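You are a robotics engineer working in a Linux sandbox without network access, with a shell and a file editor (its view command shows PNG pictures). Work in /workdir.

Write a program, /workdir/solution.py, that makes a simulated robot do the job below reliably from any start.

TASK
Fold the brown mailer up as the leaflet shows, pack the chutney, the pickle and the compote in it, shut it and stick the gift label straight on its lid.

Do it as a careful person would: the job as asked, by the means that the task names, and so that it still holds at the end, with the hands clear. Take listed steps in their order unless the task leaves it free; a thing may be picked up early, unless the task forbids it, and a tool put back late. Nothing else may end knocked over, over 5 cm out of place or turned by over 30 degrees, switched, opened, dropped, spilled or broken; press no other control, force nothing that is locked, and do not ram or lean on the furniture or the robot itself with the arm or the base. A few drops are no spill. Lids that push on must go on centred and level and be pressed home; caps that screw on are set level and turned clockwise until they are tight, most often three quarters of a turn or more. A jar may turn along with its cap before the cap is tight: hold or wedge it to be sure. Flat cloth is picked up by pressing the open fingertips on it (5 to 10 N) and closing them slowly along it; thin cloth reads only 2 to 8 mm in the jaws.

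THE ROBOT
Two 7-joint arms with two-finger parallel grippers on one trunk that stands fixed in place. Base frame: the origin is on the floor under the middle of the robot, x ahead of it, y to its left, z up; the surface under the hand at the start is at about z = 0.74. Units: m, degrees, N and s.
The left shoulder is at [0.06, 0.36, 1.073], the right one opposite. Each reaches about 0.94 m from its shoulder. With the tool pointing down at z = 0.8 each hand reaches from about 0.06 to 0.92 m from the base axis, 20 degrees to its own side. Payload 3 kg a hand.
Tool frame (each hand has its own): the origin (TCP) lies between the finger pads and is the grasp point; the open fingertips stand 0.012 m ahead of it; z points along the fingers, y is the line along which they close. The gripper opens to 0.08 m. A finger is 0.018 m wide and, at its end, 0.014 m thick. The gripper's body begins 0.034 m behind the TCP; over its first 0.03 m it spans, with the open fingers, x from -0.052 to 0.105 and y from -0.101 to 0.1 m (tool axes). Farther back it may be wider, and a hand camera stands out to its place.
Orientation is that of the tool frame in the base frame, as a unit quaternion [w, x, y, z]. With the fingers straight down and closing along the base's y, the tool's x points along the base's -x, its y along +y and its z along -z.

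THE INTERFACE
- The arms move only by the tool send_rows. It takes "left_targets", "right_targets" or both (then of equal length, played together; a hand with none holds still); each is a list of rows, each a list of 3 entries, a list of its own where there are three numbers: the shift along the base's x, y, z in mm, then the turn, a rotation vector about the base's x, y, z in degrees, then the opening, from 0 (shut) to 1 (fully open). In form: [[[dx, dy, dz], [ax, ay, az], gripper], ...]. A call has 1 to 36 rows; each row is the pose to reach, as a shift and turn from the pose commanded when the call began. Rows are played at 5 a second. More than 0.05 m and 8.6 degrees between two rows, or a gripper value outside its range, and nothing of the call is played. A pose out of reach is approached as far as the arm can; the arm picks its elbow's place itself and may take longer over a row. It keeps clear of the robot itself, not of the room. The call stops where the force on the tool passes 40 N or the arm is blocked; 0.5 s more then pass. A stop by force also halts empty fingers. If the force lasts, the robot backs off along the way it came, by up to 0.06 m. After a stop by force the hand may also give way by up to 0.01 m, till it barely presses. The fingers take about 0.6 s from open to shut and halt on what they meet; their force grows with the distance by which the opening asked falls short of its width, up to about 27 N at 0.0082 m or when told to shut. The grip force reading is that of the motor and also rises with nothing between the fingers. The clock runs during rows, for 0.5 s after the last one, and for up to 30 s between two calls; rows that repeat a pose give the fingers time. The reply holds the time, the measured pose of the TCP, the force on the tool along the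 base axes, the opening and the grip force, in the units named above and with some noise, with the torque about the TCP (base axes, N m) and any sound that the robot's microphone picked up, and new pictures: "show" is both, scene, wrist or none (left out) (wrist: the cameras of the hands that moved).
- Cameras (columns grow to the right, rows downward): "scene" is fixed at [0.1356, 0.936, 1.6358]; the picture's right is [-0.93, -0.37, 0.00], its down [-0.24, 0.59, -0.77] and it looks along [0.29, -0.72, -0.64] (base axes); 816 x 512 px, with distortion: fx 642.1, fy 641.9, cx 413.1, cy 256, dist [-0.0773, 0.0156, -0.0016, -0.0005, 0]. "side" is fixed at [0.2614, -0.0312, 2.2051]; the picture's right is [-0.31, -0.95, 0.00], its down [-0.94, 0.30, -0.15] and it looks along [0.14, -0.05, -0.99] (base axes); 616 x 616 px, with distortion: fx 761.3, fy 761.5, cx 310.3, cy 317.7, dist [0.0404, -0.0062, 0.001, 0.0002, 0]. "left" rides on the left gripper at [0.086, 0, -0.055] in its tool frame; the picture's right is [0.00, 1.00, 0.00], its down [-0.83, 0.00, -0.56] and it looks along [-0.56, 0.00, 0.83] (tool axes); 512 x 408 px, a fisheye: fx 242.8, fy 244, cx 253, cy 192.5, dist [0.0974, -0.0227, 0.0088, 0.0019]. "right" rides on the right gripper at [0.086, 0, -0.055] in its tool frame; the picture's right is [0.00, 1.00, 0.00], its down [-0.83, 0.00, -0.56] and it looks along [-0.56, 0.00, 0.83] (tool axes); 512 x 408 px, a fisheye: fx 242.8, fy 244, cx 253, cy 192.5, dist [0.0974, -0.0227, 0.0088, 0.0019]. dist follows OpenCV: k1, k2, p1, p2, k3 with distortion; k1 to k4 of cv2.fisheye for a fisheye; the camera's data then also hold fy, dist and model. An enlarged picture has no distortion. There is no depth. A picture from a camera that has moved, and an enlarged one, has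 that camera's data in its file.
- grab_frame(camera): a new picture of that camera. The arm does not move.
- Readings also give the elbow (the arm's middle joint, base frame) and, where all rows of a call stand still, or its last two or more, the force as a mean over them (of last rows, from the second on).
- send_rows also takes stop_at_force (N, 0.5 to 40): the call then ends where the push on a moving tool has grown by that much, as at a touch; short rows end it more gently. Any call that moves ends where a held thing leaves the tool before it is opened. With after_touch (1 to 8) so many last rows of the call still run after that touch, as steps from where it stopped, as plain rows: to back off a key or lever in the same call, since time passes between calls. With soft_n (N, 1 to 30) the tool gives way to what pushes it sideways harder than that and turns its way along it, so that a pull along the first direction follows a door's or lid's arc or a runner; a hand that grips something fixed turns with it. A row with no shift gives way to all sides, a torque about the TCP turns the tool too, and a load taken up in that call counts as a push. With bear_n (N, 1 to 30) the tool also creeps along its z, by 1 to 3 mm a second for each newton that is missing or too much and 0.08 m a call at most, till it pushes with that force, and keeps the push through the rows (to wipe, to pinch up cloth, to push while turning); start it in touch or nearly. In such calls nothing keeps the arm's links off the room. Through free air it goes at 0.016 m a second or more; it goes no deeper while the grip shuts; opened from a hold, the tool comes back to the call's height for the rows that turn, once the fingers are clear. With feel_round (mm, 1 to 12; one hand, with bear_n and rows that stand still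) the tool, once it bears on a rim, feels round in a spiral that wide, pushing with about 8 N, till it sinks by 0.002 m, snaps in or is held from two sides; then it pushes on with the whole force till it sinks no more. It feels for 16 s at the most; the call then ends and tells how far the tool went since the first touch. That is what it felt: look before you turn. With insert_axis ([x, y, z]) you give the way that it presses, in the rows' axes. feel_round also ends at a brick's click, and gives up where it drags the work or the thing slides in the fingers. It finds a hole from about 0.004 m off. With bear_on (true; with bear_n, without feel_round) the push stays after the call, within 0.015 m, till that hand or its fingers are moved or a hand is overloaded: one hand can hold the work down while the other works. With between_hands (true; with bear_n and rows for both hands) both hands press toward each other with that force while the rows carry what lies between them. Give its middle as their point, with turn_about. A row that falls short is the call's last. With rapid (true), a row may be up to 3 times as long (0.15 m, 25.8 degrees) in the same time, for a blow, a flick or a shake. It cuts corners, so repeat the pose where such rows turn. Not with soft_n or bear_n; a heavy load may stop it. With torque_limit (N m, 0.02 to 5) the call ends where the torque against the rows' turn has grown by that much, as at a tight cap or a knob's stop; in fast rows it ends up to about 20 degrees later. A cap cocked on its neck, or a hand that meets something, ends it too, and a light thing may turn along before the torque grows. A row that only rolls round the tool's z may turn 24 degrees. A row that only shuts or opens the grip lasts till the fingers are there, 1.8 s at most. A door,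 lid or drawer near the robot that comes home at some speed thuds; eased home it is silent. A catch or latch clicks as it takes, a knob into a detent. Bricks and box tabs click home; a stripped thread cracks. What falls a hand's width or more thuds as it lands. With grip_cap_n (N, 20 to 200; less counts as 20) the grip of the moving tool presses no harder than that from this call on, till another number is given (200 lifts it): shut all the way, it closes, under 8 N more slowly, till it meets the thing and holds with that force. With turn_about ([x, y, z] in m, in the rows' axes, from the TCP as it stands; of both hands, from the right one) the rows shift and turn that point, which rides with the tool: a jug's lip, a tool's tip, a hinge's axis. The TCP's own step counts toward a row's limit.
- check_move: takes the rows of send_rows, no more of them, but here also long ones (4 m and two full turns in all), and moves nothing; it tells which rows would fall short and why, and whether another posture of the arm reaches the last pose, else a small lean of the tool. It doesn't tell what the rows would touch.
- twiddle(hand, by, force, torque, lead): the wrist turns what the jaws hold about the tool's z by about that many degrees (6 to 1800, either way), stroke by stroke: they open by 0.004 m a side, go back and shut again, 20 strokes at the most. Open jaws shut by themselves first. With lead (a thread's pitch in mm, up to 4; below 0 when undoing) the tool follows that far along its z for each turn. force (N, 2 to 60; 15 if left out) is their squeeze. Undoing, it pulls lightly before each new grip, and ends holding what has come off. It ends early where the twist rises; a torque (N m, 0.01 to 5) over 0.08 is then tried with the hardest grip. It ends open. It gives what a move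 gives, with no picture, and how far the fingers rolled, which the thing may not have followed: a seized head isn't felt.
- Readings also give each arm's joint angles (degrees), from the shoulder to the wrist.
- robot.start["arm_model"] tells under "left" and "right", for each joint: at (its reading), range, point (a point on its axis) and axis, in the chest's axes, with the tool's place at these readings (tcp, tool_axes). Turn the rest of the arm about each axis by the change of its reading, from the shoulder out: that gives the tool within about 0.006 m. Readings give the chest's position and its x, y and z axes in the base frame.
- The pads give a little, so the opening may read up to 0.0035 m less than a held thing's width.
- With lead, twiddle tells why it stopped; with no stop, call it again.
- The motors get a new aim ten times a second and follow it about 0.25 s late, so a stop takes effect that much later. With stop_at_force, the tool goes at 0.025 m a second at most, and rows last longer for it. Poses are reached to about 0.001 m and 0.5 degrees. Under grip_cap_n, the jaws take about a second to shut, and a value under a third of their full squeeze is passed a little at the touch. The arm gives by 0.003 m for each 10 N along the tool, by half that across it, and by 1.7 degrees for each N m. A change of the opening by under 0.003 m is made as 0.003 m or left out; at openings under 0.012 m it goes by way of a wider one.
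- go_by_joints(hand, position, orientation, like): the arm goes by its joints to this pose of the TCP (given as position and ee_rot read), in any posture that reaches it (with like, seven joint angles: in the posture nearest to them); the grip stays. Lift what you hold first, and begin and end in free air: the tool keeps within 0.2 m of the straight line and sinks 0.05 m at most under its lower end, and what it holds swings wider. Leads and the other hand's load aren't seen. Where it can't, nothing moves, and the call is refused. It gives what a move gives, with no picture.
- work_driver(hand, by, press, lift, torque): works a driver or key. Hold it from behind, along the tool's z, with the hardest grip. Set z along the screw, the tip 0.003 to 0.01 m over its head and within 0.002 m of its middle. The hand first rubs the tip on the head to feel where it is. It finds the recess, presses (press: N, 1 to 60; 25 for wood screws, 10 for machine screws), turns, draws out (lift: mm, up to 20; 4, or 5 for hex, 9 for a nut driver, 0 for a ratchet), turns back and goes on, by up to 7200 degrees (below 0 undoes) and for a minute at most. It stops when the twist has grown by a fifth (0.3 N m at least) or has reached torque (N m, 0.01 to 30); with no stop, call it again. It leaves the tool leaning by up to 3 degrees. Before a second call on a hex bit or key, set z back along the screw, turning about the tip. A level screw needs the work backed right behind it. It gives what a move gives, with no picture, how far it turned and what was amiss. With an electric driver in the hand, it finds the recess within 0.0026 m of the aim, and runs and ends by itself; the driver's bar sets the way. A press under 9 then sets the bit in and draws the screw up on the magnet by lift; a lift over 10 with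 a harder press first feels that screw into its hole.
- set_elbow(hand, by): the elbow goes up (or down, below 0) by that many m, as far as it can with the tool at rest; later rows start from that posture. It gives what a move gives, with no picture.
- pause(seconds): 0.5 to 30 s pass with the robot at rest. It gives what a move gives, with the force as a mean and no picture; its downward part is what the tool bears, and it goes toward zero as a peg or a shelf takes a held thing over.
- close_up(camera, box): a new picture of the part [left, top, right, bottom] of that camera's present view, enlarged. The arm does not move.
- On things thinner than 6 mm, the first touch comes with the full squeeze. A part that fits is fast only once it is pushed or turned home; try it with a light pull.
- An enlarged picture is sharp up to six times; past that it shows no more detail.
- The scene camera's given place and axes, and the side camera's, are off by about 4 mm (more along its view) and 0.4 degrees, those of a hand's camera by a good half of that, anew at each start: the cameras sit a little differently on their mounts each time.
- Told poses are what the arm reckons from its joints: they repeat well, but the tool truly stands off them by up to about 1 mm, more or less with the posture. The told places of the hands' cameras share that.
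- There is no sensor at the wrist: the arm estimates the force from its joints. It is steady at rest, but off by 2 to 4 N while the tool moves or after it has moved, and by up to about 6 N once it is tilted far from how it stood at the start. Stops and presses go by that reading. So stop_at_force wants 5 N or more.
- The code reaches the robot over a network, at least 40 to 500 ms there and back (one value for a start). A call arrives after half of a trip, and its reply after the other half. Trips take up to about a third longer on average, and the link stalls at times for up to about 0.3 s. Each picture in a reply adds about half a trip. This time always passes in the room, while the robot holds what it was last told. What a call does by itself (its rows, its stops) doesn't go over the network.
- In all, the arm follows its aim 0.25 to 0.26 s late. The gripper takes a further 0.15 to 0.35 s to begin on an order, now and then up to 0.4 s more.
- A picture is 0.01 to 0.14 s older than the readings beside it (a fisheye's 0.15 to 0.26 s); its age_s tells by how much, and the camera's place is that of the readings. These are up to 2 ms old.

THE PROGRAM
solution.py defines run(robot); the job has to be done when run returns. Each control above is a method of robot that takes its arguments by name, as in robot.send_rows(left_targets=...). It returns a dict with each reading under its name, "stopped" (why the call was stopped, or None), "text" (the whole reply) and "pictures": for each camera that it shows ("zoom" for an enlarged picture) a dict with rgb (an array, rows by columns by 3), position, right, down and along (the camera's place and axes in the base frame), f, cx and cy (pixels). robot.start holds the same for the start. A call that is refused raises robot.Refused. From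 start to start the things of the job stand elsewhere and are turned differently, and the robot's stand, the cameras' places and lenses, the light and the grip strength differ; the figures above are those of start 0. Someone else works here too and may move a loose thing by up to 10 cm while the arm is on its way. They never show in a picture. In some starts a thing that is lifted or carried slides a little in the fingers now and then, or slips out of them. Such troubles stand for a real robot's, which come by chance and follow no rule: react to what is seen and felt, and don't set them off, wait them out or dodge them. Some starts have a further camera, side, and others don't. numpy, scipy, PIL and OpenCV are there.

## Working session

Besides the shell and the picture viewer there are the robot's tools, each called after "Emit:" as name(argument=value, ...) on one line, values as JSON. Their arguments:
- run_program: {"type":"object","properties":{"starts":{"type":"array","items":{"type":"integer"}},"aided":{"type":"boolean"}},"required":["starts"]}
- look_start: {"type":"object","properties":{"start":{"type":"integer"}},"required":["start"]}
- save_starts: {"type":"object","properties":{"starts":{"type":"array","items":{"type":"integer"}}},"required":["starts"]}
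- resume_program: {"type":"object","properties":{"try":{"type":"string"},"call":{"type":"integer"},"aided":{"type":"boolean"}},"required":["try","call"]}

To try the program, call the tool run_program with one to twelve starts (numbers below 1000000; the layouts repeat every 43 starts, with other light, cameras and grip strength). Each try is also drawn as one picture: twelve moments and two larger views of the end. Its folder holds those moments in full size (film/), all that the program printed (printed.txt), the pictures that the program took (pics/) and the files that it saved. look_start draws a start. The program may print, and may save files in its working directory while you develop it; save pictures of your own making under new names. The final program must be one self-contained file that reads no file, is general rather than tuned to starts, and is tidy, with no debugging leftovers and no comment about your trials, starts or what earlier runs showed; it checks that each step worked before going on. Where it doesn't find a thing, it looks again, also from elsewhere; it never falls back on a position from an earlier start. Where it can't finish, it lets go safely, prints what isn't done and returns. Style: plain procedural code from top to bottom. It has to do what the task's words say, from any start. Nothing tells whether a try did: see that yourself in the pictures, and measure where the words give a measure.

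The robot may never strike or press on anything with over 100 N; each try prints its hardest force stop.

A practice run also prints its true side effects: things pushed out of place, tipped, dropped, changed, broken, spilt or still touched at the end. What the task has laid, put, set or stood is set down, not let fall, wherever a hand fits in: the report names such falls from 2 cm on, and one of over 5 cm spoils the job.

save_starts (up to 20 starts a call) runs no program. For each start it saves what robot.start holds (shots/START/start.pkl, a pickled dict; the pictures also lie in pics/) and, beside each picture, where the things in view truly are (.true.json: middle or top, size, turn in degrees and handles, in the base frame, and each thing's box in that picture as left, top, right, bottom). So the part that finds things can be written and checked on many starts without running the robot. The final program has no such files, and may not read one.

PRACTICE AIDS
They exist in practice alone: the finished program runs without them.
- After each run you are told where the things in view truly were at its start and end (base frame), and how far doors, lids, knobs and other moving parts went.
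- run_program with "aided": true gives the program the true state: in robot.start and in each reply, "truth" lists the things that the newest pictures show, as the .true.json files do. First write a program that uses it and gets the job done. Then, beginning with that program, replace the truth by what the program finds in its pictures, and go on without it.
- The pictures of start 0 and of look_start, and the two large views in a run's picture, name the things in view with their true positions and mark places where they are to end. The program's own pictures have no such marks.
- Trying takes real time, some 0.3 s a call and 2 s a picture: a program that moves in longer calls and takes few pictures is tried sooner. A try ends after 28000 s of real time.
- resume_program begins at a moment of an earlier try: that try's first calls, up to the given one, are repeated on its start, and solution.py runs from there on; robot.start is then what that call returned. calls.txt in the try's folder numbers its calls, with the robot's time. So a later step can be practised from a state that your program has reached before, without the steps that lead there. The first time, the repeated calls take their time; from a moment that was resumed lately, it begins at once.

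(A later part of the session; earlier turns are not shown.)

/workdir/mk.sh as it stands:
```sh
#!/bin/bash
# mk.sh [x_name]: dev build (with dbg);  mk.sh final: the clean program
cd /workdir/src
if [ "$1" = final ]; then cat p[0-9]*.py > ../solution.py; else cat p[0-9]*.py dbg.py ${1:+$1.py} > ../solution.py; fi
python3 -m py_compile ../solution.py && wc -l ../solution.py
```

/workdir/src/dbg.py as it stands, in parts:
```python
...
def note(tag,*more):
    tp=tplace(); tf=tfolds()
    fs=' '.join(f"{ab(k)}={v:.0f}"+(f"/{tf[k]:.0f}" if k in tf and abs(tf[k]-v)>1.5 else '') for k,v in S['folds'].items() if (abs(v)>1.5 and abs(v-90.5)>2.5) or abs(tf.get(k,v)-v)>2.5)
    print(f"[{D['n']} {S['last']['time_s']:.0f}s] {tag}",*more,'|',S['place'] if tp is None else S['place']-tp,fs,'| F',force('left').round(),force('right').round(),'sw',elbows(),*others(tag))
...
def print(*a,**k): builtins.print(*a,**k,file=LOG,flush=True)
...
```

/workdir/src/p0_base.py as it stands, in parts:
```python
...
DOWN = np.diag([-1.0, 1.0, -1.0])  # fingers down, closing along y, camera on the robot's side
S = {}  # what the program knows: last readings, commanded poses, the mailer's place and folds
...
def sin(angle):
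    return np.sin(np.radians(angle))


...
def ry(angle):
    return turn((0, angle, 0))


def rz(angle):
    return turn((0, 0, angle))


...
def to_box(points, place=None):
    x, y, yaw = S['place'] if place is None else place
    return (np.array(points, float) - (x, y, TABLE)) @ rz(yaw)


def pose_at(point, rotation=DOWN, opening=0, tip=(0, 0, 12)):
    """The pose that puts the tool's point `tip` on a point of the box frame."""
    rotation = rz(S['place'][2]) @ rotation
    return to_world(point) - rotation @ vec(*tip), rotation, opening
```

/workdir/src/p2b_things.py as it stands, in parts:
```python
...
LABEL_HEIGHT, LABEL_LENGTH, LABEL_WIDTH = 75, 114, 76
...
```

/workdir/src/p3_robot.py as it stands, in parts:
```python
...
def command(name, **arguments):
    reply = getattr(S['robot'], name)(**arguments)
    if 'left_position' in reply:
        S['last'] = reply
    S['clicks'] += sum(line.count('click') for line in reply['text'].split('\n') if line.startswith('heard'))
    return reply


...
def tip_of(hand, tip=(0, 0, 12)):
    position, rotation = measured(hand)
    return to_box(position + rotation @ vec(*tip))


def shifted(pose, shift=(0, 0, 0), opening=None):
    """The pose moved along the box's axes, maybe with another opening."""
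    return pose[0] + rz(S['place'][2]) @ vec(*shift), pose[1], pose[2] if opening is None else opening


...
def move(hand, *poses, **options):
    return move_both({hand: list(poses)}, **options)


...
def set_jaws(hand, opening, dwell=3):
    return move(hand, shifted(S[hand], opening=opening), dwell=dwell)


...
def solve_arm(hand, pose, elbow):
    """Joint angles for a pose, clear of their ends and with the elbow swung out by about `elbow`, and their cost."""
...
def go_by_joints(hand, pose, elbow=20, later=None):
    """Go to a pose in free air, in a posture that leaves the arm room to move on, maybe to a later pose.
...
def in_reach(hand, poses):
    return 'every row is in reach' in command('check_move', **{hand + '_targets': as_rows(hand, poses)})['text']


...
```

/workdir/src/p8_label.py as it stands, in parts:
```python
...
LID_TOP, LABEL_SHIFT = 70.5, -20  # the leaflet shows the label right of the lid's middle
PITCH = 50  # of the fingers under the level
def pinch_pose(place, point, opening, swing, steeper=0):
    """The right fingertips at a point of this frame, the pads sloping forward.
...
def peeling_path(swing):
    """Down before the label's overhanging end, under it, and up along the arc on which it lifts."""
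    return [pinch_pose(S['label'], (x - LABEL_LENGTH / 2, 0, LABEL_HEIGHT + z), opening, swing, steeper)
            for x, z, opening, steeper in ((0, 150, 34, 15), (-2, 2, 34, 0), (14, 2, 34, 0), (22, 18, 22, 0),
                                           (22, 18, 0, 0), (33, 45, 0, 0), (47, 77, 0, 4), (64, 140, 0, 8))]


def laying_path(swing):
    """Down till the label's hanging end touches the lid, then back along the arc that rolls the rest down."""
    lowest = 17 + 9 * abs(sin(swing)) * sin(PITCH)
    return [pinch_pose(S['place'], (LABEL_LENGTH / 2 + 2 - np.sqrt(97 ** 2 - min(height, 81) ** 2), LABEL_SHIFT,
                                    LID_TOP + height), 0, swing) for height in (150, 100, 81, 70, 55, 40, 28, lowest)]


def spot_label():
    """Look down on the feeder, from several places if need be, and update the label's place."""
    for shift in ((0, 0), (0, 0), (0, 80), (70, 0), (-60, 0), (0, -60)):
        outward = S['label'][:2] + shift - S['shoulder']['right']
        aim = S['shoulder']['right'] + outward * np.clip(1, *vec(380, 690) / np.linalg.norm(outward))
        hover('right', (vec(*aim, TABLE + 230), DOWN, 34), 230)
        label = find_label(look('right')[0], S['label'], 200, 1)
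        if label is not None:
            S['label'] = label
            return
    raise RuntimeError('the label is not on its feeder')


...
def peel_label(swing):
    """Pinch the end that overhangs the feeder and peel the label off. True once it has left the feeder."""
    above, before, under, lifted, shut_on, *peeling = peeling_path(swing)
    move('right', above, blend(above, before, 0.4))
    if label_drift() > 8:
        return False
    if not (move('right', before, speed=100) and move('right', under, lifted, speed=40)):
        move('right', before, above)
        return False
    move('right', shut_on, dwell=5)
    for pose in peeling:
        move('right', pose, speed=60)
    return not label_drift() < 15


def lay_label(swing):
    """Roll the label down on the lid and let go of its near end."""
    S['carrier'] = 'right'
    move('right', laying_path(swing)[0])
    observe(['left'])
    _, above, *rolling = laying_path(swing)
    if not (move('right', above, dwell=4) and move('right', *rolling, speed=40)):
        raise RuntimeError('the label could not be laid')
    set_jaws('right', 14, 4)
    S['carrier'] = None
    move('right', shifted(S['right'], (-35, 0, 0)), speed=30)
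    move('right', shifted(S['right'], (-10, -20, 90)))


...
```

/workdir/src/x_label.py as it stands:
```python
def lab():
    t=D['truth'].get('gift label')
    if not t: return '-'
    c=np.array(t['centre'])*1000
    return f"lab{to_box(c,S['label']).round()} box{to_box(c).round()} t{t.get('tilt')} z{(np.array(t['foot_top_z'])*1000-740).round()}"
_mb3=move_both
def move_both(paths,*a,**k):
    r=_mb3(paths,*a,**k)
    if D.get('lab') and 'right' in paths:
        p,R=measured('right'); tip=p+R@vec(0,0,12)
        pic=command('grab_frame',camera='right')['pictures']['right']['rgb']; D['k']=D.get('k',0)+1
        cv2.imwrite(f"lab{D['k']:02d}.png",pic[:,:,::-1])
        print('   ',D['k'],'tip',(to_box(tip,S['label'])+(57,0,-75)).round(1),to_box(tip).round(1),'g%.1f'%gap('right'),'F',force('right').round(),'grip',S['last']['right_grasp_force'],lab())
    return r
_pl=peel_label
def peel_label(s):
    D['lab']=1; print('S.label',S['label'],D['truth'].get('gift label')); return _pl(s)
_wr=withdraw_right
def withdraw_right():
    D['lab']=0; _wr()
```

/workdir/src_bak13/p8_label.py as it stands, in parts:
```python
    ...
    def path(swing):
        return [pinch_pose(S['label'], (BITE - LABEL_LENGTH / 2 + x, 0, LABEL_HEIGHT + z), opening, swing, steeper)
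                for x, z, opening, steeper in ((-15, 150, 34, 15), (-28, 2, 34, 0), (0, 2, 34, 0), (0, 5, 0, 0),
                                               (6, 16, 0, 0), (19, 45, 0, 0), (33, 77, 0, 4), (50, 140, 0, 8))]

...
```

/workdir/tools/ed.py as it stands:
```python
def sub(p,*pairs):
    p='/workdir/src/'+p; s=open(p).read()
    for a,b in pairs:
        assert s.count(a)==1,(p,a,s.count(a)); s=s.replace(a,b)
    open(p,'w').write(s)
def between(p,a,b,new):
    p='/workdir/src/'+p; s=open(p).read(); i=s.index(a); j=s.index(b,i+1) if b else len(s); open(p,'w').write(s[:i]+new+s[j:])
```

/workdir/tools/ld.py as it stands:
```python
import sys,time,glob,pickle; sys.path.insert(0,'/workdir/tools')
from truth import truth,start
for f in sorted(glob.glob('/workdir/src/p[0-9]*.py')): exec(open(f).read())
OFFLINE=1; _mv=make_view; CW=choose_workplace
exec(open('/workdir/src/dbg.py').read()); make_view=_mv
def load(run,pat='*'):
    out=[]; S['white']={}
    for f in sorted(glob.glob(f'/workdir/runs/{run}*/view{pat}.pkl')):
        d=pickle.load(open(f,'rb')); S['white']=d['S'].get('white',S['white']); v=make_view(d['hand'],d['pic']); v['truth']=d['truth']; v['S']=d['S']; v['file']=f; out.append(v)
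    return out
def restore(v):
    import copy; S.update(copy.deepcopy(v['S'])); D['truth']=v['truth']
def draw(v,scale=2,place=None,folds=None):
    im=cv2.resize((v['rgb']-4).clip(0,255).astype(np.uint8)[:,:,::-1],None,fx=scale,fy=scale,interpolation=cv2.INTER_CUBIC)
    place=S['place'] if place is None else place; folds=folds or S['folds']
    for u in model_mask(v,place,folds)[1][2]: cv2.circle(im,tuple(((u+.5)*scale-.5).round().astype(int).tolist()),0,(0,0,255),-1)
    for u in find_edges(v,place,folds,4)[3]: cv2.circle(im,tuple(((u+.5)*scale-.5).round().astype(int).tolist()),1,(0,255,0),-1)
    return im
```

View /tmp/m.png

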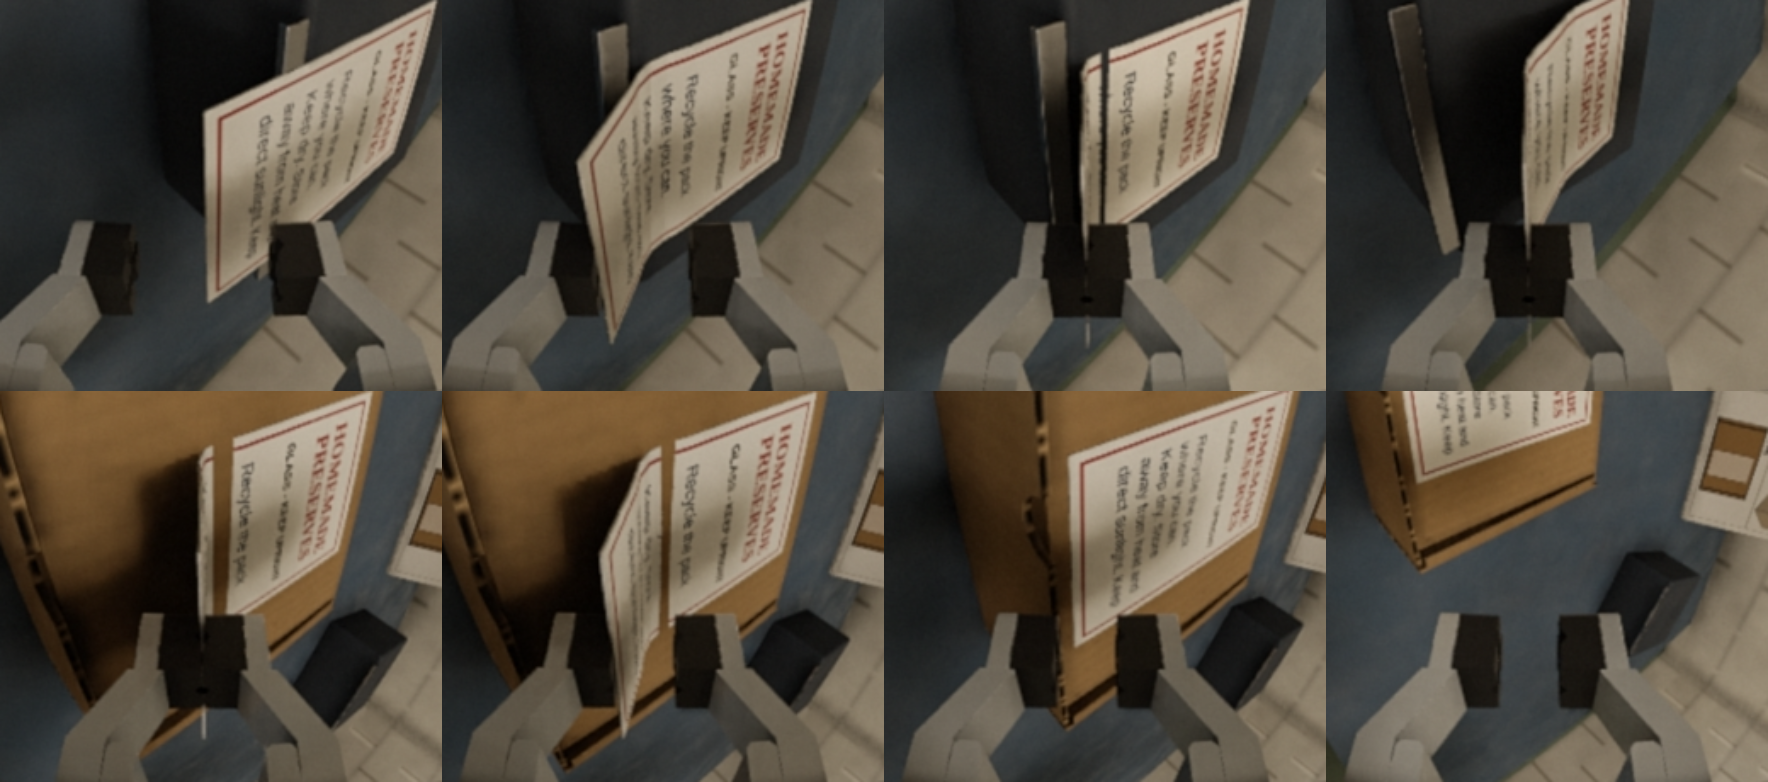

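```bash
cd /workdir && cat > /tmp/m.py <<'E'
import pickle,glob,cv2,numpy as np,sys
ims=[]
for run,ns in (('120_start251',(462,)),('120_start251',None),('120_start257',(462,)),('120_start257',None)):
    fs=sorted(glob.glob(f'runs/{run}/view*r.pkl'))
    f=[f for f in fs if (int(f[-8:-5])==ns[0] if ns else int(f[-8:-5])>479)][0]
    d=pickle.load(open(f,'rb')); print(f,d['truth'].get('gift label'),{k:np.round(v,3) for k,v in d['pic'].items() if k in('position','right','down','along')})
    ims.append(cv2.resize(d['pic']['rgb'][120:370,130:430,::-1],None,fx=3,fy=3,interpolation=cv2.INTER_CUBIC))
cv2.imwrite('/tmp/m.png',np.vstack([np.hstack(ims[:2]),np.hstack(ims[2:])]))
E
python3 /tmp/m.py; sed -n '452,472p' runs/120_start251/calls.txt | tr '\n' ';'; echo; sed -n '452,472p' runs/120_start257/calls.txt | tr '\n' ';'
```

```text
runs/120_start251/view462r.pkl {'name': 'gift label', 'centre': [0.723, -0.369, 0.958], 'size': [0.076, 0.114, 0.0], 'yaw': -112.0, 'tilt': 4, 'foot_top_z': [0.953, 0.964]} {'position': array([ 0.682, -0.261,  1.011]), 'right': array([ 0.791, -0.308,  0.528]), 'down': array([-0.577, -0.663,  0.477]), 'along': array([ 0.204, -0.682, -0.702])}
runs/120_start251/view483r.pkl {'name': 'gift label', 'centre': [0.669, -0.353, 0.925], 'size': [0.076, 0.114, 0.0], 'yaw': 1.0, 'tilt': 90, 'foot_top_z': [0.887, 0.964]} {'position': array([ 0.592, -0.351,  1.024]), 'right': array([-0.004,  1.   , -0.003]), 'down': array([0.827, 0.005, 0.562]), 'along': array([ 0.562, -0.   , -0.827])}
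runs/120_start257/view462r.pkl {'name': 'gift label', 'centre': [0.727, -0.353, 0.916], 'size': [0.076, 0.114, 0.0], 'yaw': -115.0, 'tilt': 65, 'foot_top_z': [0.865, 0.967]} {'position': array([ 0.715, -0.251,  1.011]), 'right': array([ 0.764, -0.365,  0.532]), 'down': array([-0.627, -0.616,  0.477]), 'along': array([ 0.154, -0.698, -0.699])}
runs/120_start257/view483r.pkl {'name': 'gift label', 'centre': [0.732, -0.364, 0.918], 'size': [0.076, 0.114, 0.0], 'yaw': -120.0, 'tilt': 78, 'foot_top_z': [0.858, 0.977]} {'position': array([ 0.618, -0.341,  1.024]), 'right': array([0.001, 1.   , 0.001]), 'down': array([ 0.827, -0.002,  0.562]), 'along': array([ 0.562,  0.001, -0.827])}
452 783.0 s send_rows;453 784.2 s pause;454 784.3 s grab_frame;455 786.1 s send_rows;456 787.7 s send_rows;457 794.4 s send_rows;458 795.6 s send_rows;459 796.9 s send_rows;460 798.7 s send_rows;461 799.8 s pause;462 800.0 s grab_frame;463 803.5 s send_rows;464 804.7 s pause;465 804.8 s grab_frame;466 806.9 s send_rows;467 810.7 s send_rows;468 812.3 s send_rows;469 814.2 s send_rows;470 815.6 s send_rows;471 817.3 s send_rows;472 818.5 s send_rows;
452 922.3 s send_rows;453 923.6 s pause;454 924.0 s grab_frame;455 926.2 s send_rows;456 928.1 s send_rows;457 930.6 s send_rows;458 932.1 s send_rows;459 933.8 s send_rows;460 936.0 s send_rows;461 937.4 s pause;462 937.8 s grab_frame;463 941.8 s send_rows;464 943.2 s pause;465 943.7 s grab_frame;466 946.2 s send_rows;467 950.3 s send_rows;468 952.4 s send_rows;469 954.5 s send_rows;470 956.2 s send_rows;471 958.3 s send_rows;472 959.9 s send_rows;
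```

View /tmp/m.png

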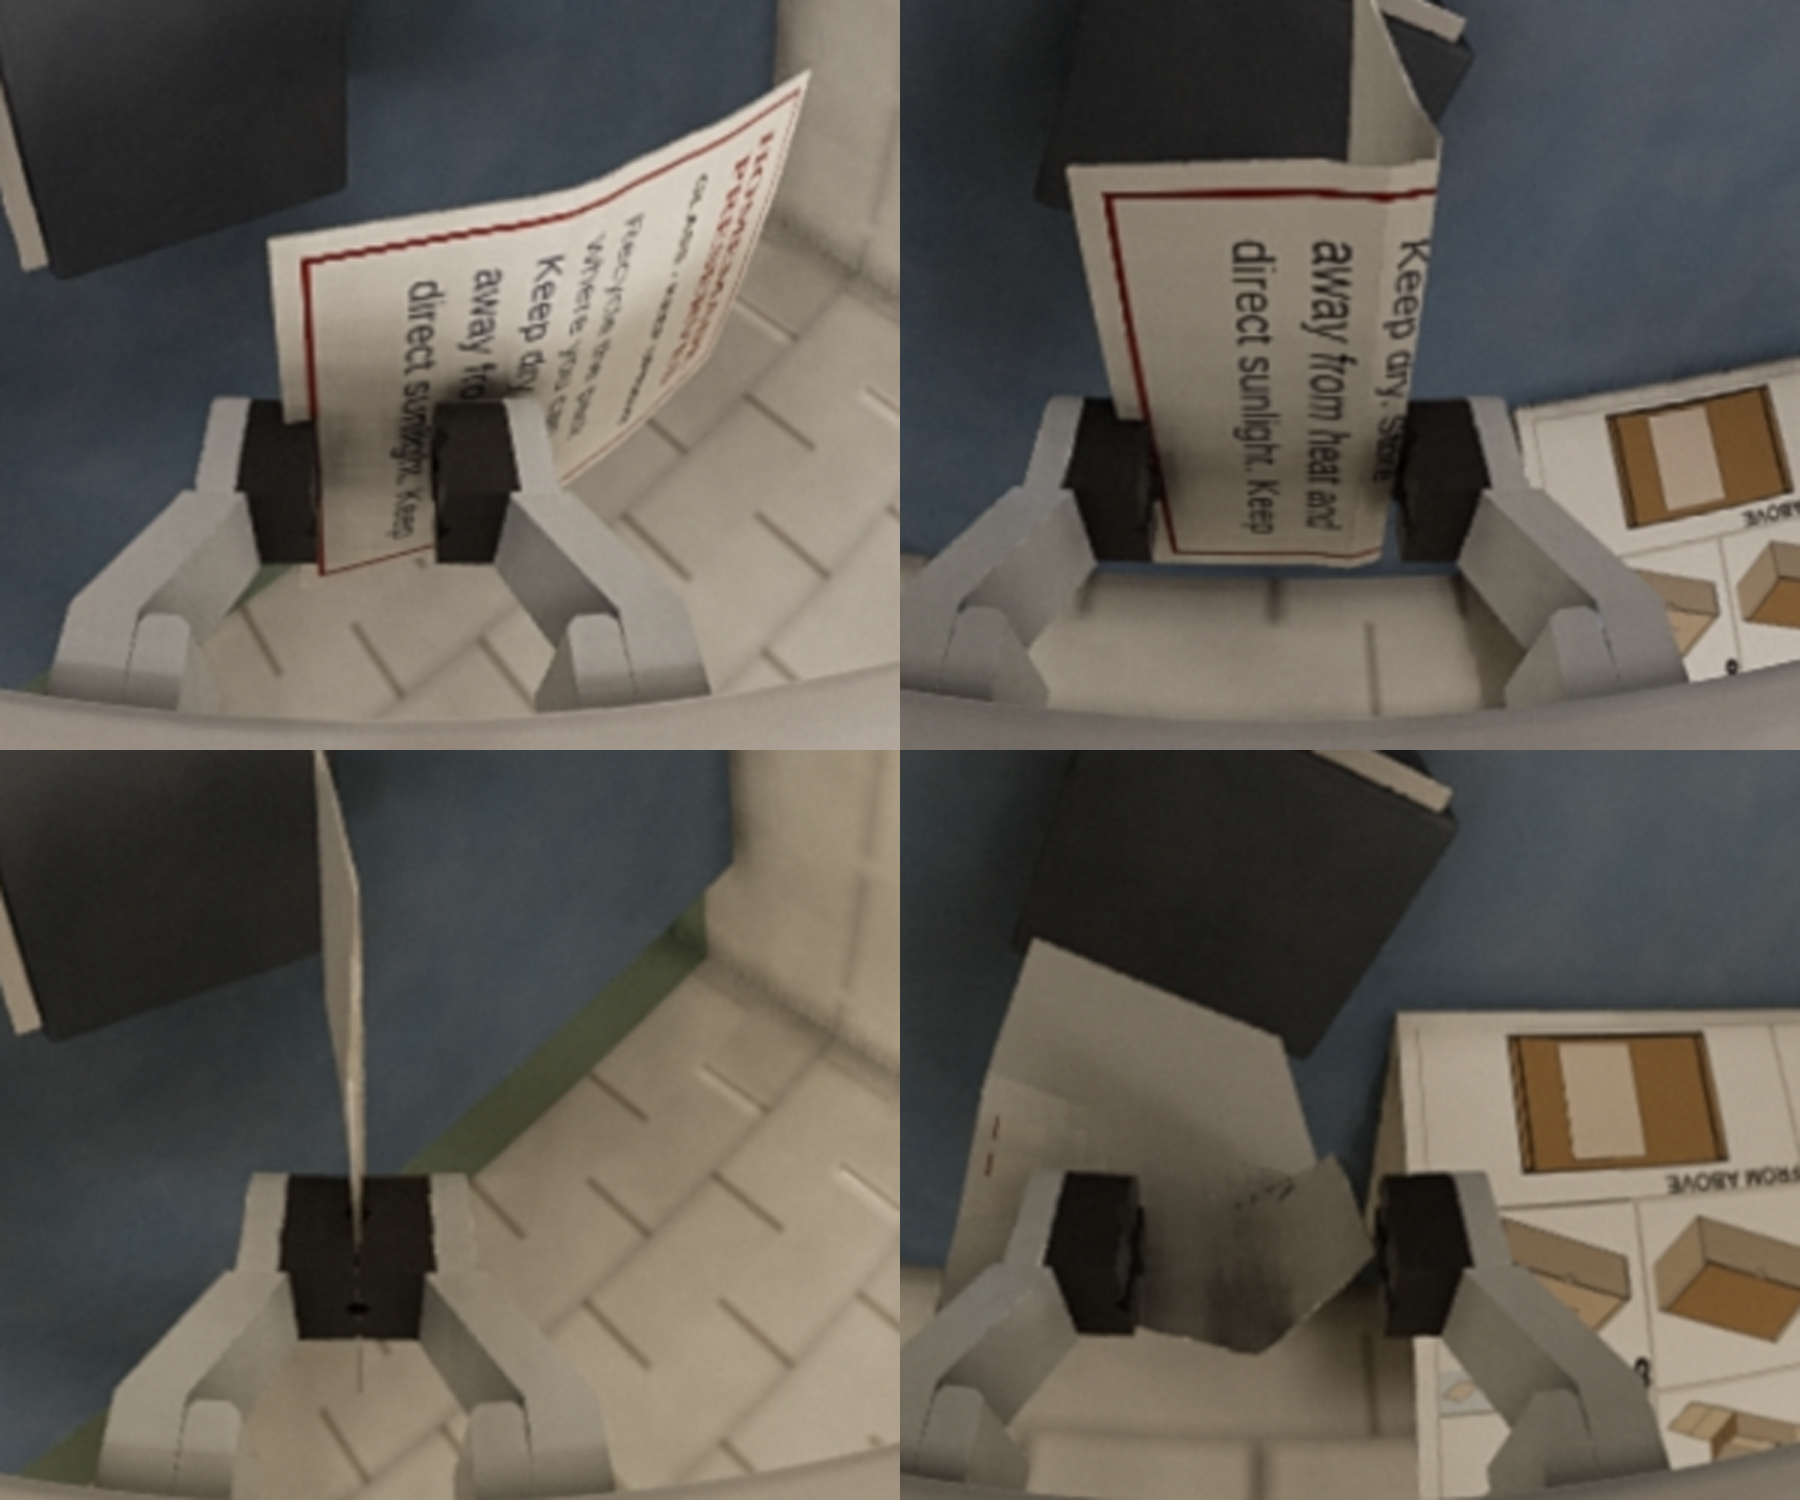

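```bash
cd /workdir && cat > /tmp/e.py <<'E'
exec(open('tools/ed.py').read())
sub('p8_label.py',
("""            for x, z, opening, steeper in ((0, 150, 34, 15), (-2, 2, 34, 0), (14, 2, 34, 0), (22, 18, 22, 0),
                                           (22, 18, 0, 0), (33, 45, 0, 0), (47, 77, 0, 4), (64, 140, 0, 8))]
""","""            for x, z, opening, steeper in ((0, 150, 38, 15), (-1, -4, 38, 0), (25, -4, 38, 0), (25, 11, 38, 0),
                                           (22, 19, 22, 0), (21.5, 20, 0, 0), (33, 45, 0, 0), (47, 77, 0, 4),
                                           (64, 140, 0, 8))]
"""),
("TABLE + 230), DOWN, 34), 230)","TABLE + 230), DOWN, 38), 230)"),
("""    above, before, under, lifted, shut_on, *peeling = peeling_path(swing)
""","""    above, before, under, touching, lifted, shut_on, *peeling = peeling_path(swing)
"""),
("move('right', under, lifted, speed=40)","move('right', under, under, touching, lifted, speed=25)"),
("""def lay_label(swing):
    \"\"\"Roll the label down on the lid and let go of its near end.\"\"\"
""","""def pin_pose(x, y, z, yaw=170):
    \"\"\"The left fingertips at this point, with the hand and its camera turned away from the right hand.\"\"\"
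    return pose_at((x, y, z), rz(-yaw) @ ry(-25) @ DOWN, 24)


def lay_label(swing):
    \"\"\"Roll the label down on the lid. Its far end is pinned there, as it may cling to the fingers that let go.\"\"\"
"""),
("""    set_jaws('right', 14, 4)
    S['carrier'] = None
    move('right', shifted(S['right'], (-35, 0, 0)), speed=30)
    move('right', shifted(S['right'], (-10, -20, 90)))
""","""    if move('left', pin_pose(90, 220, 170, 90), pin_pose(100, LABEL_SHIFT, 130), pin_pose(42, LABEL_SHIFT, LID_TOP + 24)):
        move('left', pin_pose(42, LABEL_SHIFT, LID_TOP + 10), speed=40)
        touch_down('left', pin_pose(42, LABEL_SHIFT, LID_TOP + 4), 12)
    set_jaws('right', 14, 4)
    S['carrier'] = None
    move('right', shifted(S['right'], (-35, 0, 0)), speed=20)
    move('right', shifted(S['right'], (-10, -20, 90)))
    move('left', shifted(S['left'], (0, 0, 20)), pin_pose(100, LABEL_SHIFT, 130), pin_pose(90, 220, 170, 90))
"""))
E
python3 /tmp/e.py; cat >> src/x_label.py <<'E'
_td=touch_down
def touch_down(h,p,n):
    _td(h,p,n); note('pin',tip_of('left'),np.round(S['last']['left_joint angles']).tolist())
    for c in ('scene','left'): cv2.imwrite(f'pin_{c}.png',command('grab_frame',camera=c)['pictures'][c]['rgb'][:,:,::-1])
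E
./mk.sh x_label; cat > /tmp/t.py <<'E'
exec(open('tools/ld.py').read())
P=builtins.print
d=pickle.load(open('runs/120_start251/stage8.pkl','rb')); S.update(d['S'])
p=pin_pose(42,-20,74); P(to_box(p[0]), p[1].round(2)); P(solve_arm('left',p,20))
E
python3 /tmp/t.py
```

```text
1767 ../solution.py
[ 47.  -19.1  84.9] [[ 0.9  0.2 -0.4]
 [ 0.2 -1.  -0.1]
 [-0.4  0.  -0.9]]
(array([   4.5,   39.8,   32.2,  106.1,   -3.1,   57.2, -133. ]), np.float64(1.117624363318698e-25))
```

Emit:
resume_program(try="120_start251", call=439, aided=true)

```text
start 251: the program ran to its end; ended at 871 s after 84 calls; force stops 0; side effects: none; picture: runs/123_start251/film.png
truly, at the start (base frame, m): brown mailer middle [0.482, -0.032, 0.741], turned -115.0 degrees; chutney middle [0.46, 0.279, 0.762], turned 100.0 degrees; brown mailer inside top [0.486, -0.034, 0.743], turned -115.0 degrees; pickle middle [0.58, 0.298, 0.762], turned 52.0 degrees; compote middle [0.676, 0.214, 0.762], turned -153.0 degrees; gift label middle [0.678, -0.351, 0.815], turned -112.0 degrees; brown mailer right back ear middle [0.516, -0.197, 0.741], turned to 0.0 degrees (shut 90.0, open 0.0); brown mailer right outer wall middle [0.422, -0.162, 0.741], turned to 0.0 degrees (shut 90.0, open 0.0); brown mailer right wall top middle [0.406, -0.197, 0.741], turned to 0.0 degrees (shut 90.0, open 0.0); brown mailer right inner wall middle [0.391, -0.23, 0.741], turned to 0.0 degrees (shut 90.0, open 0.0); brown mailer right lid wing middle [0.614, -0.228, 0.741], turned to 0.0 degrees (shut 90.0, open 0.0); brown mailer back wall middle [0.574, -0.075, 0.741], turned to -0.0 degrees (shut 90.0, open 0.0); brown mailer right front ear middle [0.335, -0.113, 0.741], turned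 to -0.0 degrees (shut 90.0, open 0.0); brown mailer left front ear middle [0.448, 0.132, 0.741], turned to -0.0 degrees (shut 90.0, open 0.0); brown mailer left inner wall middle [0.573, 0.166, 0.741], turned to 0.0 degrees (shut 90.0, open 0.0); brown mailer lid middle [0.664, -0.116, 0.741], turned to -0.0 degrees (shut 90.0, open 0.0)
truly, at the end (base frame, m): gift label middle [0.464, -0.004, 0.81], turned -89.0 degrees; brown mailer lid middle [0.463, 0.017, 0.808], turned to 91.5 degrees (shut 90.0, open 0.0); brown mailer back wall middle [0.529, 0.019, 0.776], turned to 90.5 degrees (shut 90.0, open 0.0); brown mailer left wall top middle [0.46, 0.122, 0.811], turned to 86.6 degrees (shut 90.0, open 0.0); brown mailer right wall top middle [0.465, -0.088, 0.811], turned to 88.1 degrees (shut 90.0, open 0.0); brown mailer right lid wing middle [0.465, -0.077, 0.782], turned to 96.1 degrees (shut 90.0, open 0.0); brown mailer left lid wing middle [0.461, 0.112, 0.782], turned to 93.6 degrees (shut 90.0, open 0.0); brown mailer tuck flap middle [0.399, 0.016, 0.775], turned to 88.1 degrees (shut 90.0, open 0.0); brown mailer front wall middle [0.396, 0.015, 0.776], turned to 89.4 degrees (shut 90.0, open 0.0); brown mailer left inner wall middle [0.46, 0.118, 0.777], turned to 92.8 degrees (shut 90.0, open 0.0); brown mailer right inner wall middle [0.465, -0.084, 0.777], turned to 91.3 degrees (shut 90.0, open 0.0); brown mailer left outer wall middle [0.46, 0.126, 0.776], turned to 89.6 degrees (shut 90.0, open 0.0); brown mailer right outer wall middle [0.465, -0.091, 0.776], turned to 89.6 degrees (shut 90.0, open 0.0); brown mailer left front ear middle [0.423, 0.121, 0.775], turned to 89.6 degrees (shut 90.0, open 0.0); brown mailer right front ear middle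 [0.428, -0.089, 0.775], turned to 89.6 degrees (shut 90.0, open 0.0); label feeder middle [0.702, -0.361, 0.777], turned -112.0 degrees
truly, parts that move: brown mailer right back ear turns from 90 (shut) to 0 (open) degrees: 0 at the start, 0 to 0 on the way, 0 at the end; brown mailer right outer wall turns from 90 (shut) to 0 (open) degrees: 0 at the start, 0 to 89.6 on the way, 89.6 at the end; brown mailer right wall top turns from 90 (shut) to 0 (open) degrees: 0 at the start, 0 to 88.1 on the way, 88.1 at the end; brown mailer right inner wall turns from 90 (shut) to 0 (open) degrees: 0 at the start, 0 to 91.3 on the way, 91.3 at the end; brown mailer right lid wing turns from 90 (shut) to 0 (open) degrees: 0 at the start, 0 to 96.1 on the way, 96.1 at the end; brown mailer back wall turns from 90 (shut) to 0 (open) degrees: -0 at the start, -0 to 91.1 on the way, 90.5 at the end; brown mailer right front ear turns from 90 (shut) to 0 (open) degrees: -0 at the start, -0 to 89.6 on the way, 89.6 at the end; brown mailer left front ear turns from 90 (shut) to 0 (open) degrees: -0 at the start, -0 to 89.6 on the way, 89.6 at the end
resume (np.float64(0.5449489742783175), '/workdir/runs/122_start251/stage8.pkl')
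DONE
```

```bash
cd /workdir; d=$(ls runs | tail -1); cut -c1-260 runs/$d/log.txt; python3 - <<E
import cv2,numpy as np
d='$d'
a=[cv2.resize(cv2.imread(f'runs/{d}/lab{k:02d}.png')[130:360,130:390],None,fx=1.4,fy=1.4) for k in (2,3,4,10)]
b=np.hstack([cv2.imread(f'runs/{d}/pin_scene.png'),cv2.resize(cv2.imread(f'runs/{d}/pin_left.png'),(640,512))])
cv2.imwrite('/tmp/m.png',np.vstack([np.hstack(a),b]))
E
```

```text
== STAGE 8 stick_label after call 439
[447 771s] spot_label  | [-0.5  0.3 -0.3] lr=90/87 li=90/93 lw=90/94 rw=90/96 | F [-1.  0.  1.] [-1.  0. -2.] sw [-6, -15] gift[ 204. -373.   75.] yaw-23 z[74. 76.]
[451 781s] choose_swing [] 0 | [-0.5  0.3 -0.3] lr=90/87 li=90/93 lw=90/94 rw=90/96 | F [-1. -0. -1.] [-1. -1.  0.] sw [-6, 45]
S.label [ 678.2 -349.9  -21.8] {'name': 'gift label', 'centre': [0.678, -0.351, 0.815], 'size': [0.076, 0.114, 0.0], 'yaw': -112.0, 'tilt': 0, 'foot_top_z': [0.814, 0.816]}
    1 tip [-0.9  0.2 88.7] [ 153.1 -348.8  163.7] g37.6 F [ 0. -0. -1.] grip 0.2 lab[ 0. -1. 75.] box[ 206. -373.   75.] t0 z[74. 76.]
[455 784s] label_drift 3.186569876431819 | [-0.6  0.3 -0.2] lr=90/87 li=90/93 lw=90/94 rw=90/96 | F [-2. -1. -1.] [ 0.  0. -1.] sw [-6, 43] gift[ 204. -373.   75.] yaw-23 z[74. 76.]
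    2 tip [-1.1 -0.3 -3.7] [ 152.7 -349.2   71.3] g37.6 F [ 0.  1. -1.] grip 0.1 lab[ 0. -1. 75.] box[ 206. -373.   75.] t0 z[74. 76.]
    3 tip [22.2 -0.  18.7] [ 174.2 -358.1   93.7] g21.5 F [ 0.  1. -2.] grip 0.1 lab[ 3. -1. 86.] box[ 208. -374.   86.] t0 z[75. 96.]
    4 tip [22.   0.3 20.2] [ 174.2 -357.7   95.2] g0.3 F [ 0.  0. -1.] grip 39.4 lab[ 7. -1. 90.] box[ 212. -375.   90.] t0 z[ 75. 105.]
    5 tip [33.1  0.3 45.8] [ 184.4 -362.   120.8] g0.3 F [-1.  2. -2.] grip 40.3 lab[ 14.  -1. 103.] box[ 219. -378.  103.] t29 z[ 75. 130.]
    6 tip [46.7  0.8 77.2] [ 197.1 -366.9  152.2] g0.3 F [-1.  1. -2.] grip 40.2 lab[ 18.  -0. 119.] box[ 223. -379.  119.] t53 z[ 75. 163.]
    7 tip [ 64.2  -0.2 140.5] [ 212.8 -374.7  215.5] g0.3 F [-1.  2. -1.] grip 39.2 lab[ 25.  -2. 175.] box[ 229. -383.  175.] t65 z[124. 226.]
[469 798s] label_drift nan | [-0.6  0.3 -0.2] lr=90/87 li=90/93 lw=90/94 rw=90/96 | F [ 0. -1.  2.] [-1.  2. -1.] sw [-6, 43] gift[ 227. -384.  175.]t65 yaw-23 z[124. 226.]
[469 798s] peel_label True | [-0.6  0.3 -0.2] lr=90/87 li=90/93 lw=90/94 rw=90/96 | F [ 0. -1.  2.] [-1.  2. -1.] sw [-6, 43] gift[ 227. -384.  175.]t65 yaw-23 z[124. 226.]
    8 tip [-265.2  245.1  145.4] [  5.6 -20.  220.4] g0.3 F [-1.  0. -1.] grip 39.9 lab[-300.  252.  183.] box[ 29. -22. 183.] t58 z[136. 231.]
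[473 803s] observe ['left'] 428 1.00 | [-0.3  0.6 -0.2] lr=90/87 li=90/93 lw=90/94 rw=90/96 | F [ 1. -2.  1.] [-1.  0. -1.] sw [-6, 33]
    9 tip [-265.2  245.4   95.6] [  5.4 -20.1 170.6] g0.3 F [-0.  1. -0.] grip 39.9 lab[-302.  253.  133.] box[ 27. -21. 133.] t59 z[ 85. 181.]
    10 tip [-303.4  229.1   13.4] [-36.  -20.2  88.4] g0.3 F [1. 2. 4.] grip 40.3 lab[-322.  244.   84.] box[  5. -22.  84.] t2 z[69. 98.]
[481 818s] pin [ 42.2 -20.2  75.9] [-0.0, 42.0, 38.0, 106.0, -8.0, 58.0, -130.0] | [ 1.7  0.4 -0.1] lr=90/87 li=90/93 lw=90/94 rw=90/96 | F [-4.  3. 15.] [2. 2. 4.] sw [24, 37]
    11 tip [-303.3  229.3   13.6] [-35.9 -20.   88.6] g14.3 F [-0.  1.  1.] grip 0.1 lab[-324.  243.   81.] box[  3. -22.  81.] t2 z[69. 93.]
    12 tip [-336.4  215.3   13.2] [-71.9 -19.9  88.2] g14.3 F [-0.  2. -2.] grip 0.0 lab[-327.  242.   70.] box[ -1. -22.  70.] t2 z[68. 72.]
    13 tip [-337.9  193.   102.8] [-81.9 -39.9 177.8] g14.3 F [-1.  2. -2.] grip 0.1 lab[-327.  242.   70.] box[ -1. -22.  70.] t2 z[68. 72.]
[490 829s] lay_label  | [ 1.8  0.4 -0.1] lr=90/87 li=90/93 lw=90/94 rw=90/96 | F [ 0. -2.  0.] [-0.  2. -1.] sw [4, 31] gift[  1. -21.  70.]t2 yaw-0 z[68. 72.]
[497 844s] observe ['left'] 306 0.98 | [ 0.5 -0.1 -0.2] lr=90/87 li=90/93 lw=90/94 rw=90/96 | F [-1. -0. -2.] [ 0.  0. -2.] sw [8, 18]
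[499 846s] label_on_lid [  2.3 -21.    0.1] | [ 0.5 -0.1 -0.2] lr=90/87 li=90/93 lw=90/94 rw=90/96 | F [-1. -0. -2.] [ 0.  0. -2.] sw [8, 18] gift[  1. -21.  70.]t2 yaw-0 z[68. 72.]
[516 867s] press_label  | [ 0.5  0.2 -0.3] lr=90/87 li=90/93 lw=90/94 rw=90/96 | F [-0. -1. -1.] [-0. -0. -1.] sw [4, 18] gift[  1. -21.  70.]t2 yaw-0 z[68. 72.]
[519 869s] observe ['left'] 308 0.98 | [ 0.6 -0.1 -0.2] lr=90/87 li=90/93 lw=90/94 rw=90/96 | F [ 1. -1. -3.] [-1.  0. -2.] sw [8, 18]
[521 871s] label_on_lid [  2.2 -20.9   0. ] | [ 0.6 -0.1 -0.2] lr=90/87 li=90/93 lw=90/94 rw=90/96 | F [ 1. -1. -3.] [-1.  0. -2.] sw [8, 18] gift[  1. -21.  70.]t2 yaw-0 z[68. 72.]
[523 871s] end | [ 0.6 -0.1 -0.2] lr=90/87 li=90/93 lw=90/94 rw=90/96 | F [ 1. -1. -3.] [-1.  0. -2.] sw [8, 18]
```

View /tmp/m.png

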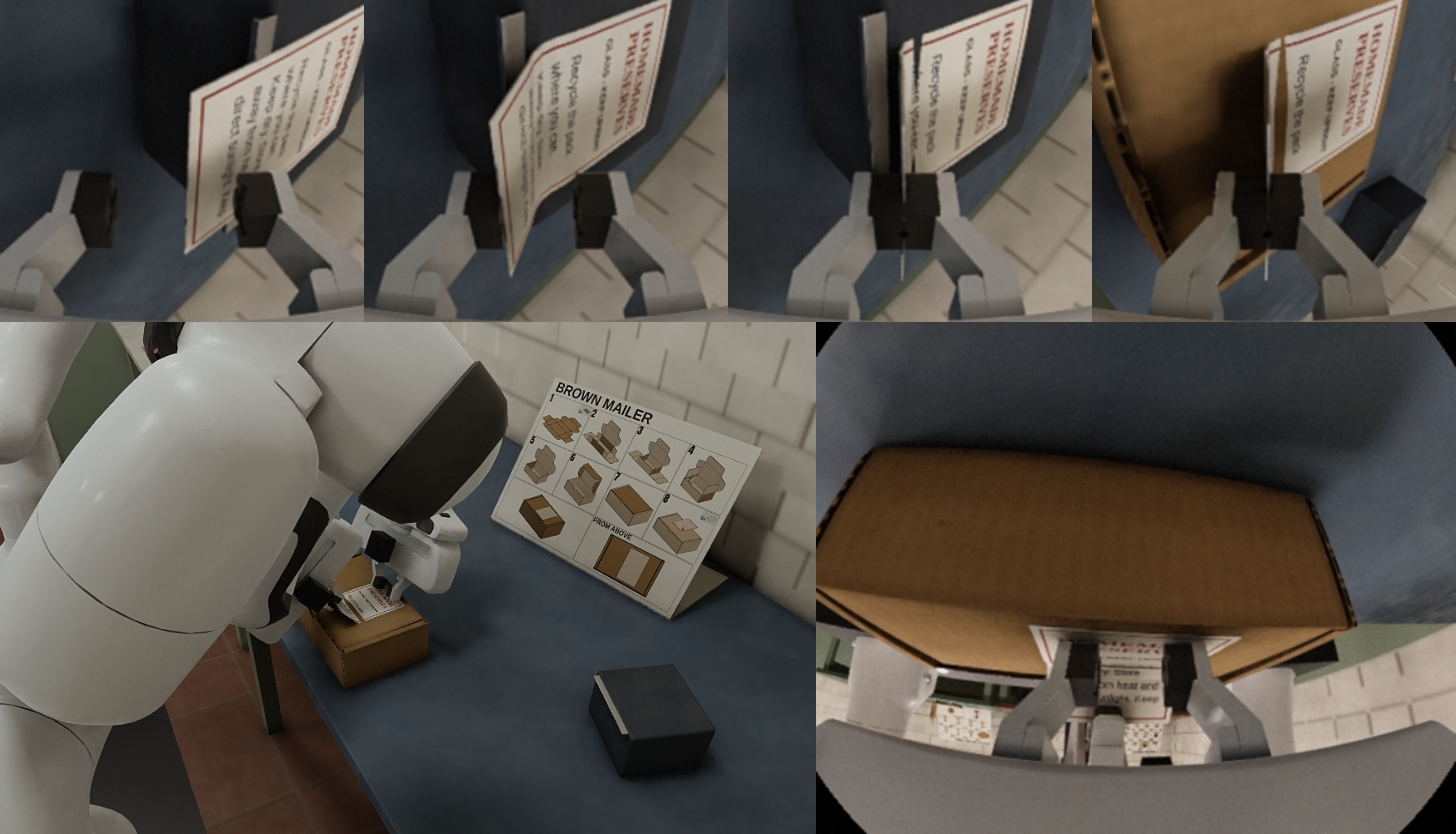

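```bash
cd /workdir && cat > /tmp/e.py <<'E'
exec(open('tools/ed.py').read())
sub('p8_label.py',
("""    lowest = 17 + 9 * abs(sin(swing)) * sin(PITCH)
    return [pinch_pose(S['place'], (LABEL_LENGTH / 2 + 2 - np.sqrt(97 ** 2 - min(height, 81) ** 2), LABEL_SHIFT,
                                    LID_TOP + height), 0, swing) for height in (150, 100, 81, 70, 55, 40, 28, lowest)]
""","""    return [pinch_pose(S['place'], (x, LABEL_SHIFT, LID_TOP + height), 0, swing) for x, height in
            ((5, 150), (5, 100), (5, 81), (-8, 70), (-21, 55), (-29, 40), (-33, 28), (-34, 19 + abs(swing) / 15))]
"""),
("""    if move('left', pin_pose(90, 220, 170, 90), pin_pose(100, LABEL_SHIFT, 130), pin_pose(42, LABEL_SHIFT, LID_TOP + 24)):
        move('left', pin_pose(42, LABEL_SHIFT, LID_TOP + 10), speed=40)
        touch_down('left', pin_pose(42, LABEL_SHIFT, LID_TOP + 4), 12)
""","""    beside, behind = pin_pose(90, 220, 170, 90), pin_pose(100, LABEL_SHIFT, 130)
    pin = pin_pose(42, LABEL_SHIFT, LID_TOP + 4)
    if move('left', beside, behind, shifted(pin, (0, 0, 20))) and move('left', shifted(pin, (0, 0, 6)), speed=40):
        touch_down('left', pin, 12)
"""),
("""    move('left', shifted(S['left'], (0, 0, 20)), pin_pose(100, LABEL_SHIFT, 130), pin_pose(90, 220, 170, 90))
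""","""    move('left', shifted(S['left'], (0, 0, 20)), behind, beside)
"""))
E
python3 /tmp/e.py
cat > src/x_label.py <<'E'
exec(open('/workdir/tools/x_labtrace.py').read()) if 0 else None
_cs=choose_swing
def choose_swing(tried):
    swing=SW; path=peeling_path(swing); go_by_joints('right', path[0], 10, path[1]); print('reach',in_reach('right', path + laying_path(swing))); return swing
_td=touch_down
def touch_down(h,p,n):
    _td(h,p,n); note('pin label',tip_of('left'),np.round(S['last']['left_joint angles']).tolist())
SW=-15
E
./mk.sh x_label
```

```text
1751 ../solution.py
```

Emit:
resume_program(try="120_start257", call=439, aided=true)

```text
start 257: the program ran to its end; ended at 1020 s after 68 calls; force stops 0; side effects: none; picture: runs/124_start257/film.png
truly, at the start (base frame, m): brown mailer middle [0.456, -0.021, 0.741], turned -107.0 degrees; chutney middle [0.355, 0.18, 0.762], turned -75.0 degrees; brown mailer inside top [0.46, -0.022, 0.743], turned -107.0 degrees; pickle middle [0.477, 0.326, 0.762], turned -30.0 degrees; compote middle [0.605, 0.324, 0.762], turned -82.0 degrees; gift label middle [0.705, -0.343, 0.815], turned -115.0 degrees; brown mailer left inner wall middle [0.519, 0.188, 0.741], turned to 0.0 degrees (shut 90.0, open 0.0); brown mailer left wall top middle [0.508, 0.152, 0.741], turned to 0.0 degrees (shut 90.0, open 0.0); brown mailer left outer wall middle [0.497, 0.116, 0.741], turned to 0.0 degrees (shut 90.0, open 0.0); brown mailer right lid wing middle [0.613, -0.197, 0.741], turned to 0.0 degrees (shut 90.0, open 0.0); brown mailer left front ear middle [0.399, 0.137, 0.741], turned to -0.0 degrees (shut 90.0, open 0.0); brown mailer right back ear middle [0.512, -0.179, 0.741], turned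 to 0.0 degrees (shut 90.0, open 0.0); brown mailer lid middle [0.648, -0.079, 0.741], turned to -0.0 degrees (shut 90.0, open 0.0); brown mailer left back ear middle [0.59, 0.079, 0.741], turned to 0.0 degrees (shut 90.0, open 0.0); label feeder middle [0.728, -0.354, 0.777], turned -115.0 degrees; brown mailer tuck flap middle [0.74, -0.106, 0.741], turned to -0.0 degrees (shut 90.0, open 0.0)
truly, at the end (base frame, m): gift label middle [0.468, -0.002, 0.81], turned -87.0 degrees; brown mailer lid middle [0.465, 0.018, 0.808], turned to 91.5 degrees (shut 90.0, open 0.0); brown mailer back wall middle [0.53, 0.023, 0.776], turned to 90.6 degrees (shut 90.0, open 0.0); brown mailer right wall top middle [0.471, -0.087, 0.811], turned to 87.6 degrees (shut 90.0, open 0.0); brown mailer left wall top middle [0.457, 0.123, 0.811], turned to 86.8 degrees (shut 90.0, open 0.0); brown mailer right lid wing middle [0.471, -0.073, 0.783], turned to 101.9 degrees (shut 90.0, open 0.0); brown mailer left lid wing middle [0.458, 0.113, 0.782], turned to 94.7 degrees (shut 90.0, open 0.0); brown mailer tuck flap middle [0.401, 0.014, 0.775], turned to 88.1 degrees (shut 90.0, open 0.0); brown mailer front wall middle [0.397, 0.014, 0.776], turned to 89.4 degrees (shut 90.0, open 0.0); brown mailer right inner wall middle [0.471, -0.083, 0.777], turned to 91.8 degrees (shut 90.0, open 0.0); brown mailer left inner wall middle [0.457, 0.119, 0.777], turned to 92.6 degrees (shut 90.0, open 0.0); brown mailer right outer wall middle [0.472, -0.09, 0.776], turned to 89.6 degrees (shut 90.0, open 0.0); brown mailer left outer wall middle [0.456, 0.127, 0.776], turned to 89.6 degrees (shut 90.0, open 0.0); brown mailer right front ear middle [0.435, -0.089, 0.775], turned to 89.6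 degrees (shut 90.0, open 0.0); brown mailer left front ear middle [0.42, 0.121, 0.775], turned to 89.6 degrees (shut 90.0, open 0.0); label feeder middle [0.728, -0.354, 0.777], turned -115.0 degrees
truly, parts that move: brown mailer left inner wall turns from 90 (shut) to 0 (open) degrees: 0 at the start, 0 to 92.6 on the way, 92.6 at the end; brown mailer left wall top turns from 90 (shut) to 0 (open) degrees: 0 at the start, 0 to 86.8 on the way, 86.8 at the end; brown mailer left outer wall turns from 90 (shut) to 0 (open) degrees: 0 at the start, 0 to 89.6 on the way, 89.6 at the end; brown mailer right lid wing turns from 90 (shut) to 0 (open) degrees: 0 at the start, 0 to 101.9 on the way, 101.9 at the end; brown mailer left front ear turns from 90 (shut) to 0 (open) degrees: -0 at the start, -0 to 89.6 on the way, 89.6 at the end; brown mailer right back ear turns from 90 (shut) to 0 (open) degrees: 0 at the start, 0 to 0 on the way, 0 at the end; brown mailer lid turns from 90 (shut) to 0 (open) degrees: -0 at the start, -0 to 91.5 on the way, 91.5 at the end; brown mailer left back ear turns from 90 (shut) to 0 (open) degrees: 0 at the start, 0 to 0 on the way, 0 at the end
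resume (np.float64(0.6767828935632062), '/workdir/runs/121_start257/stage8.pkl')
DONE
```

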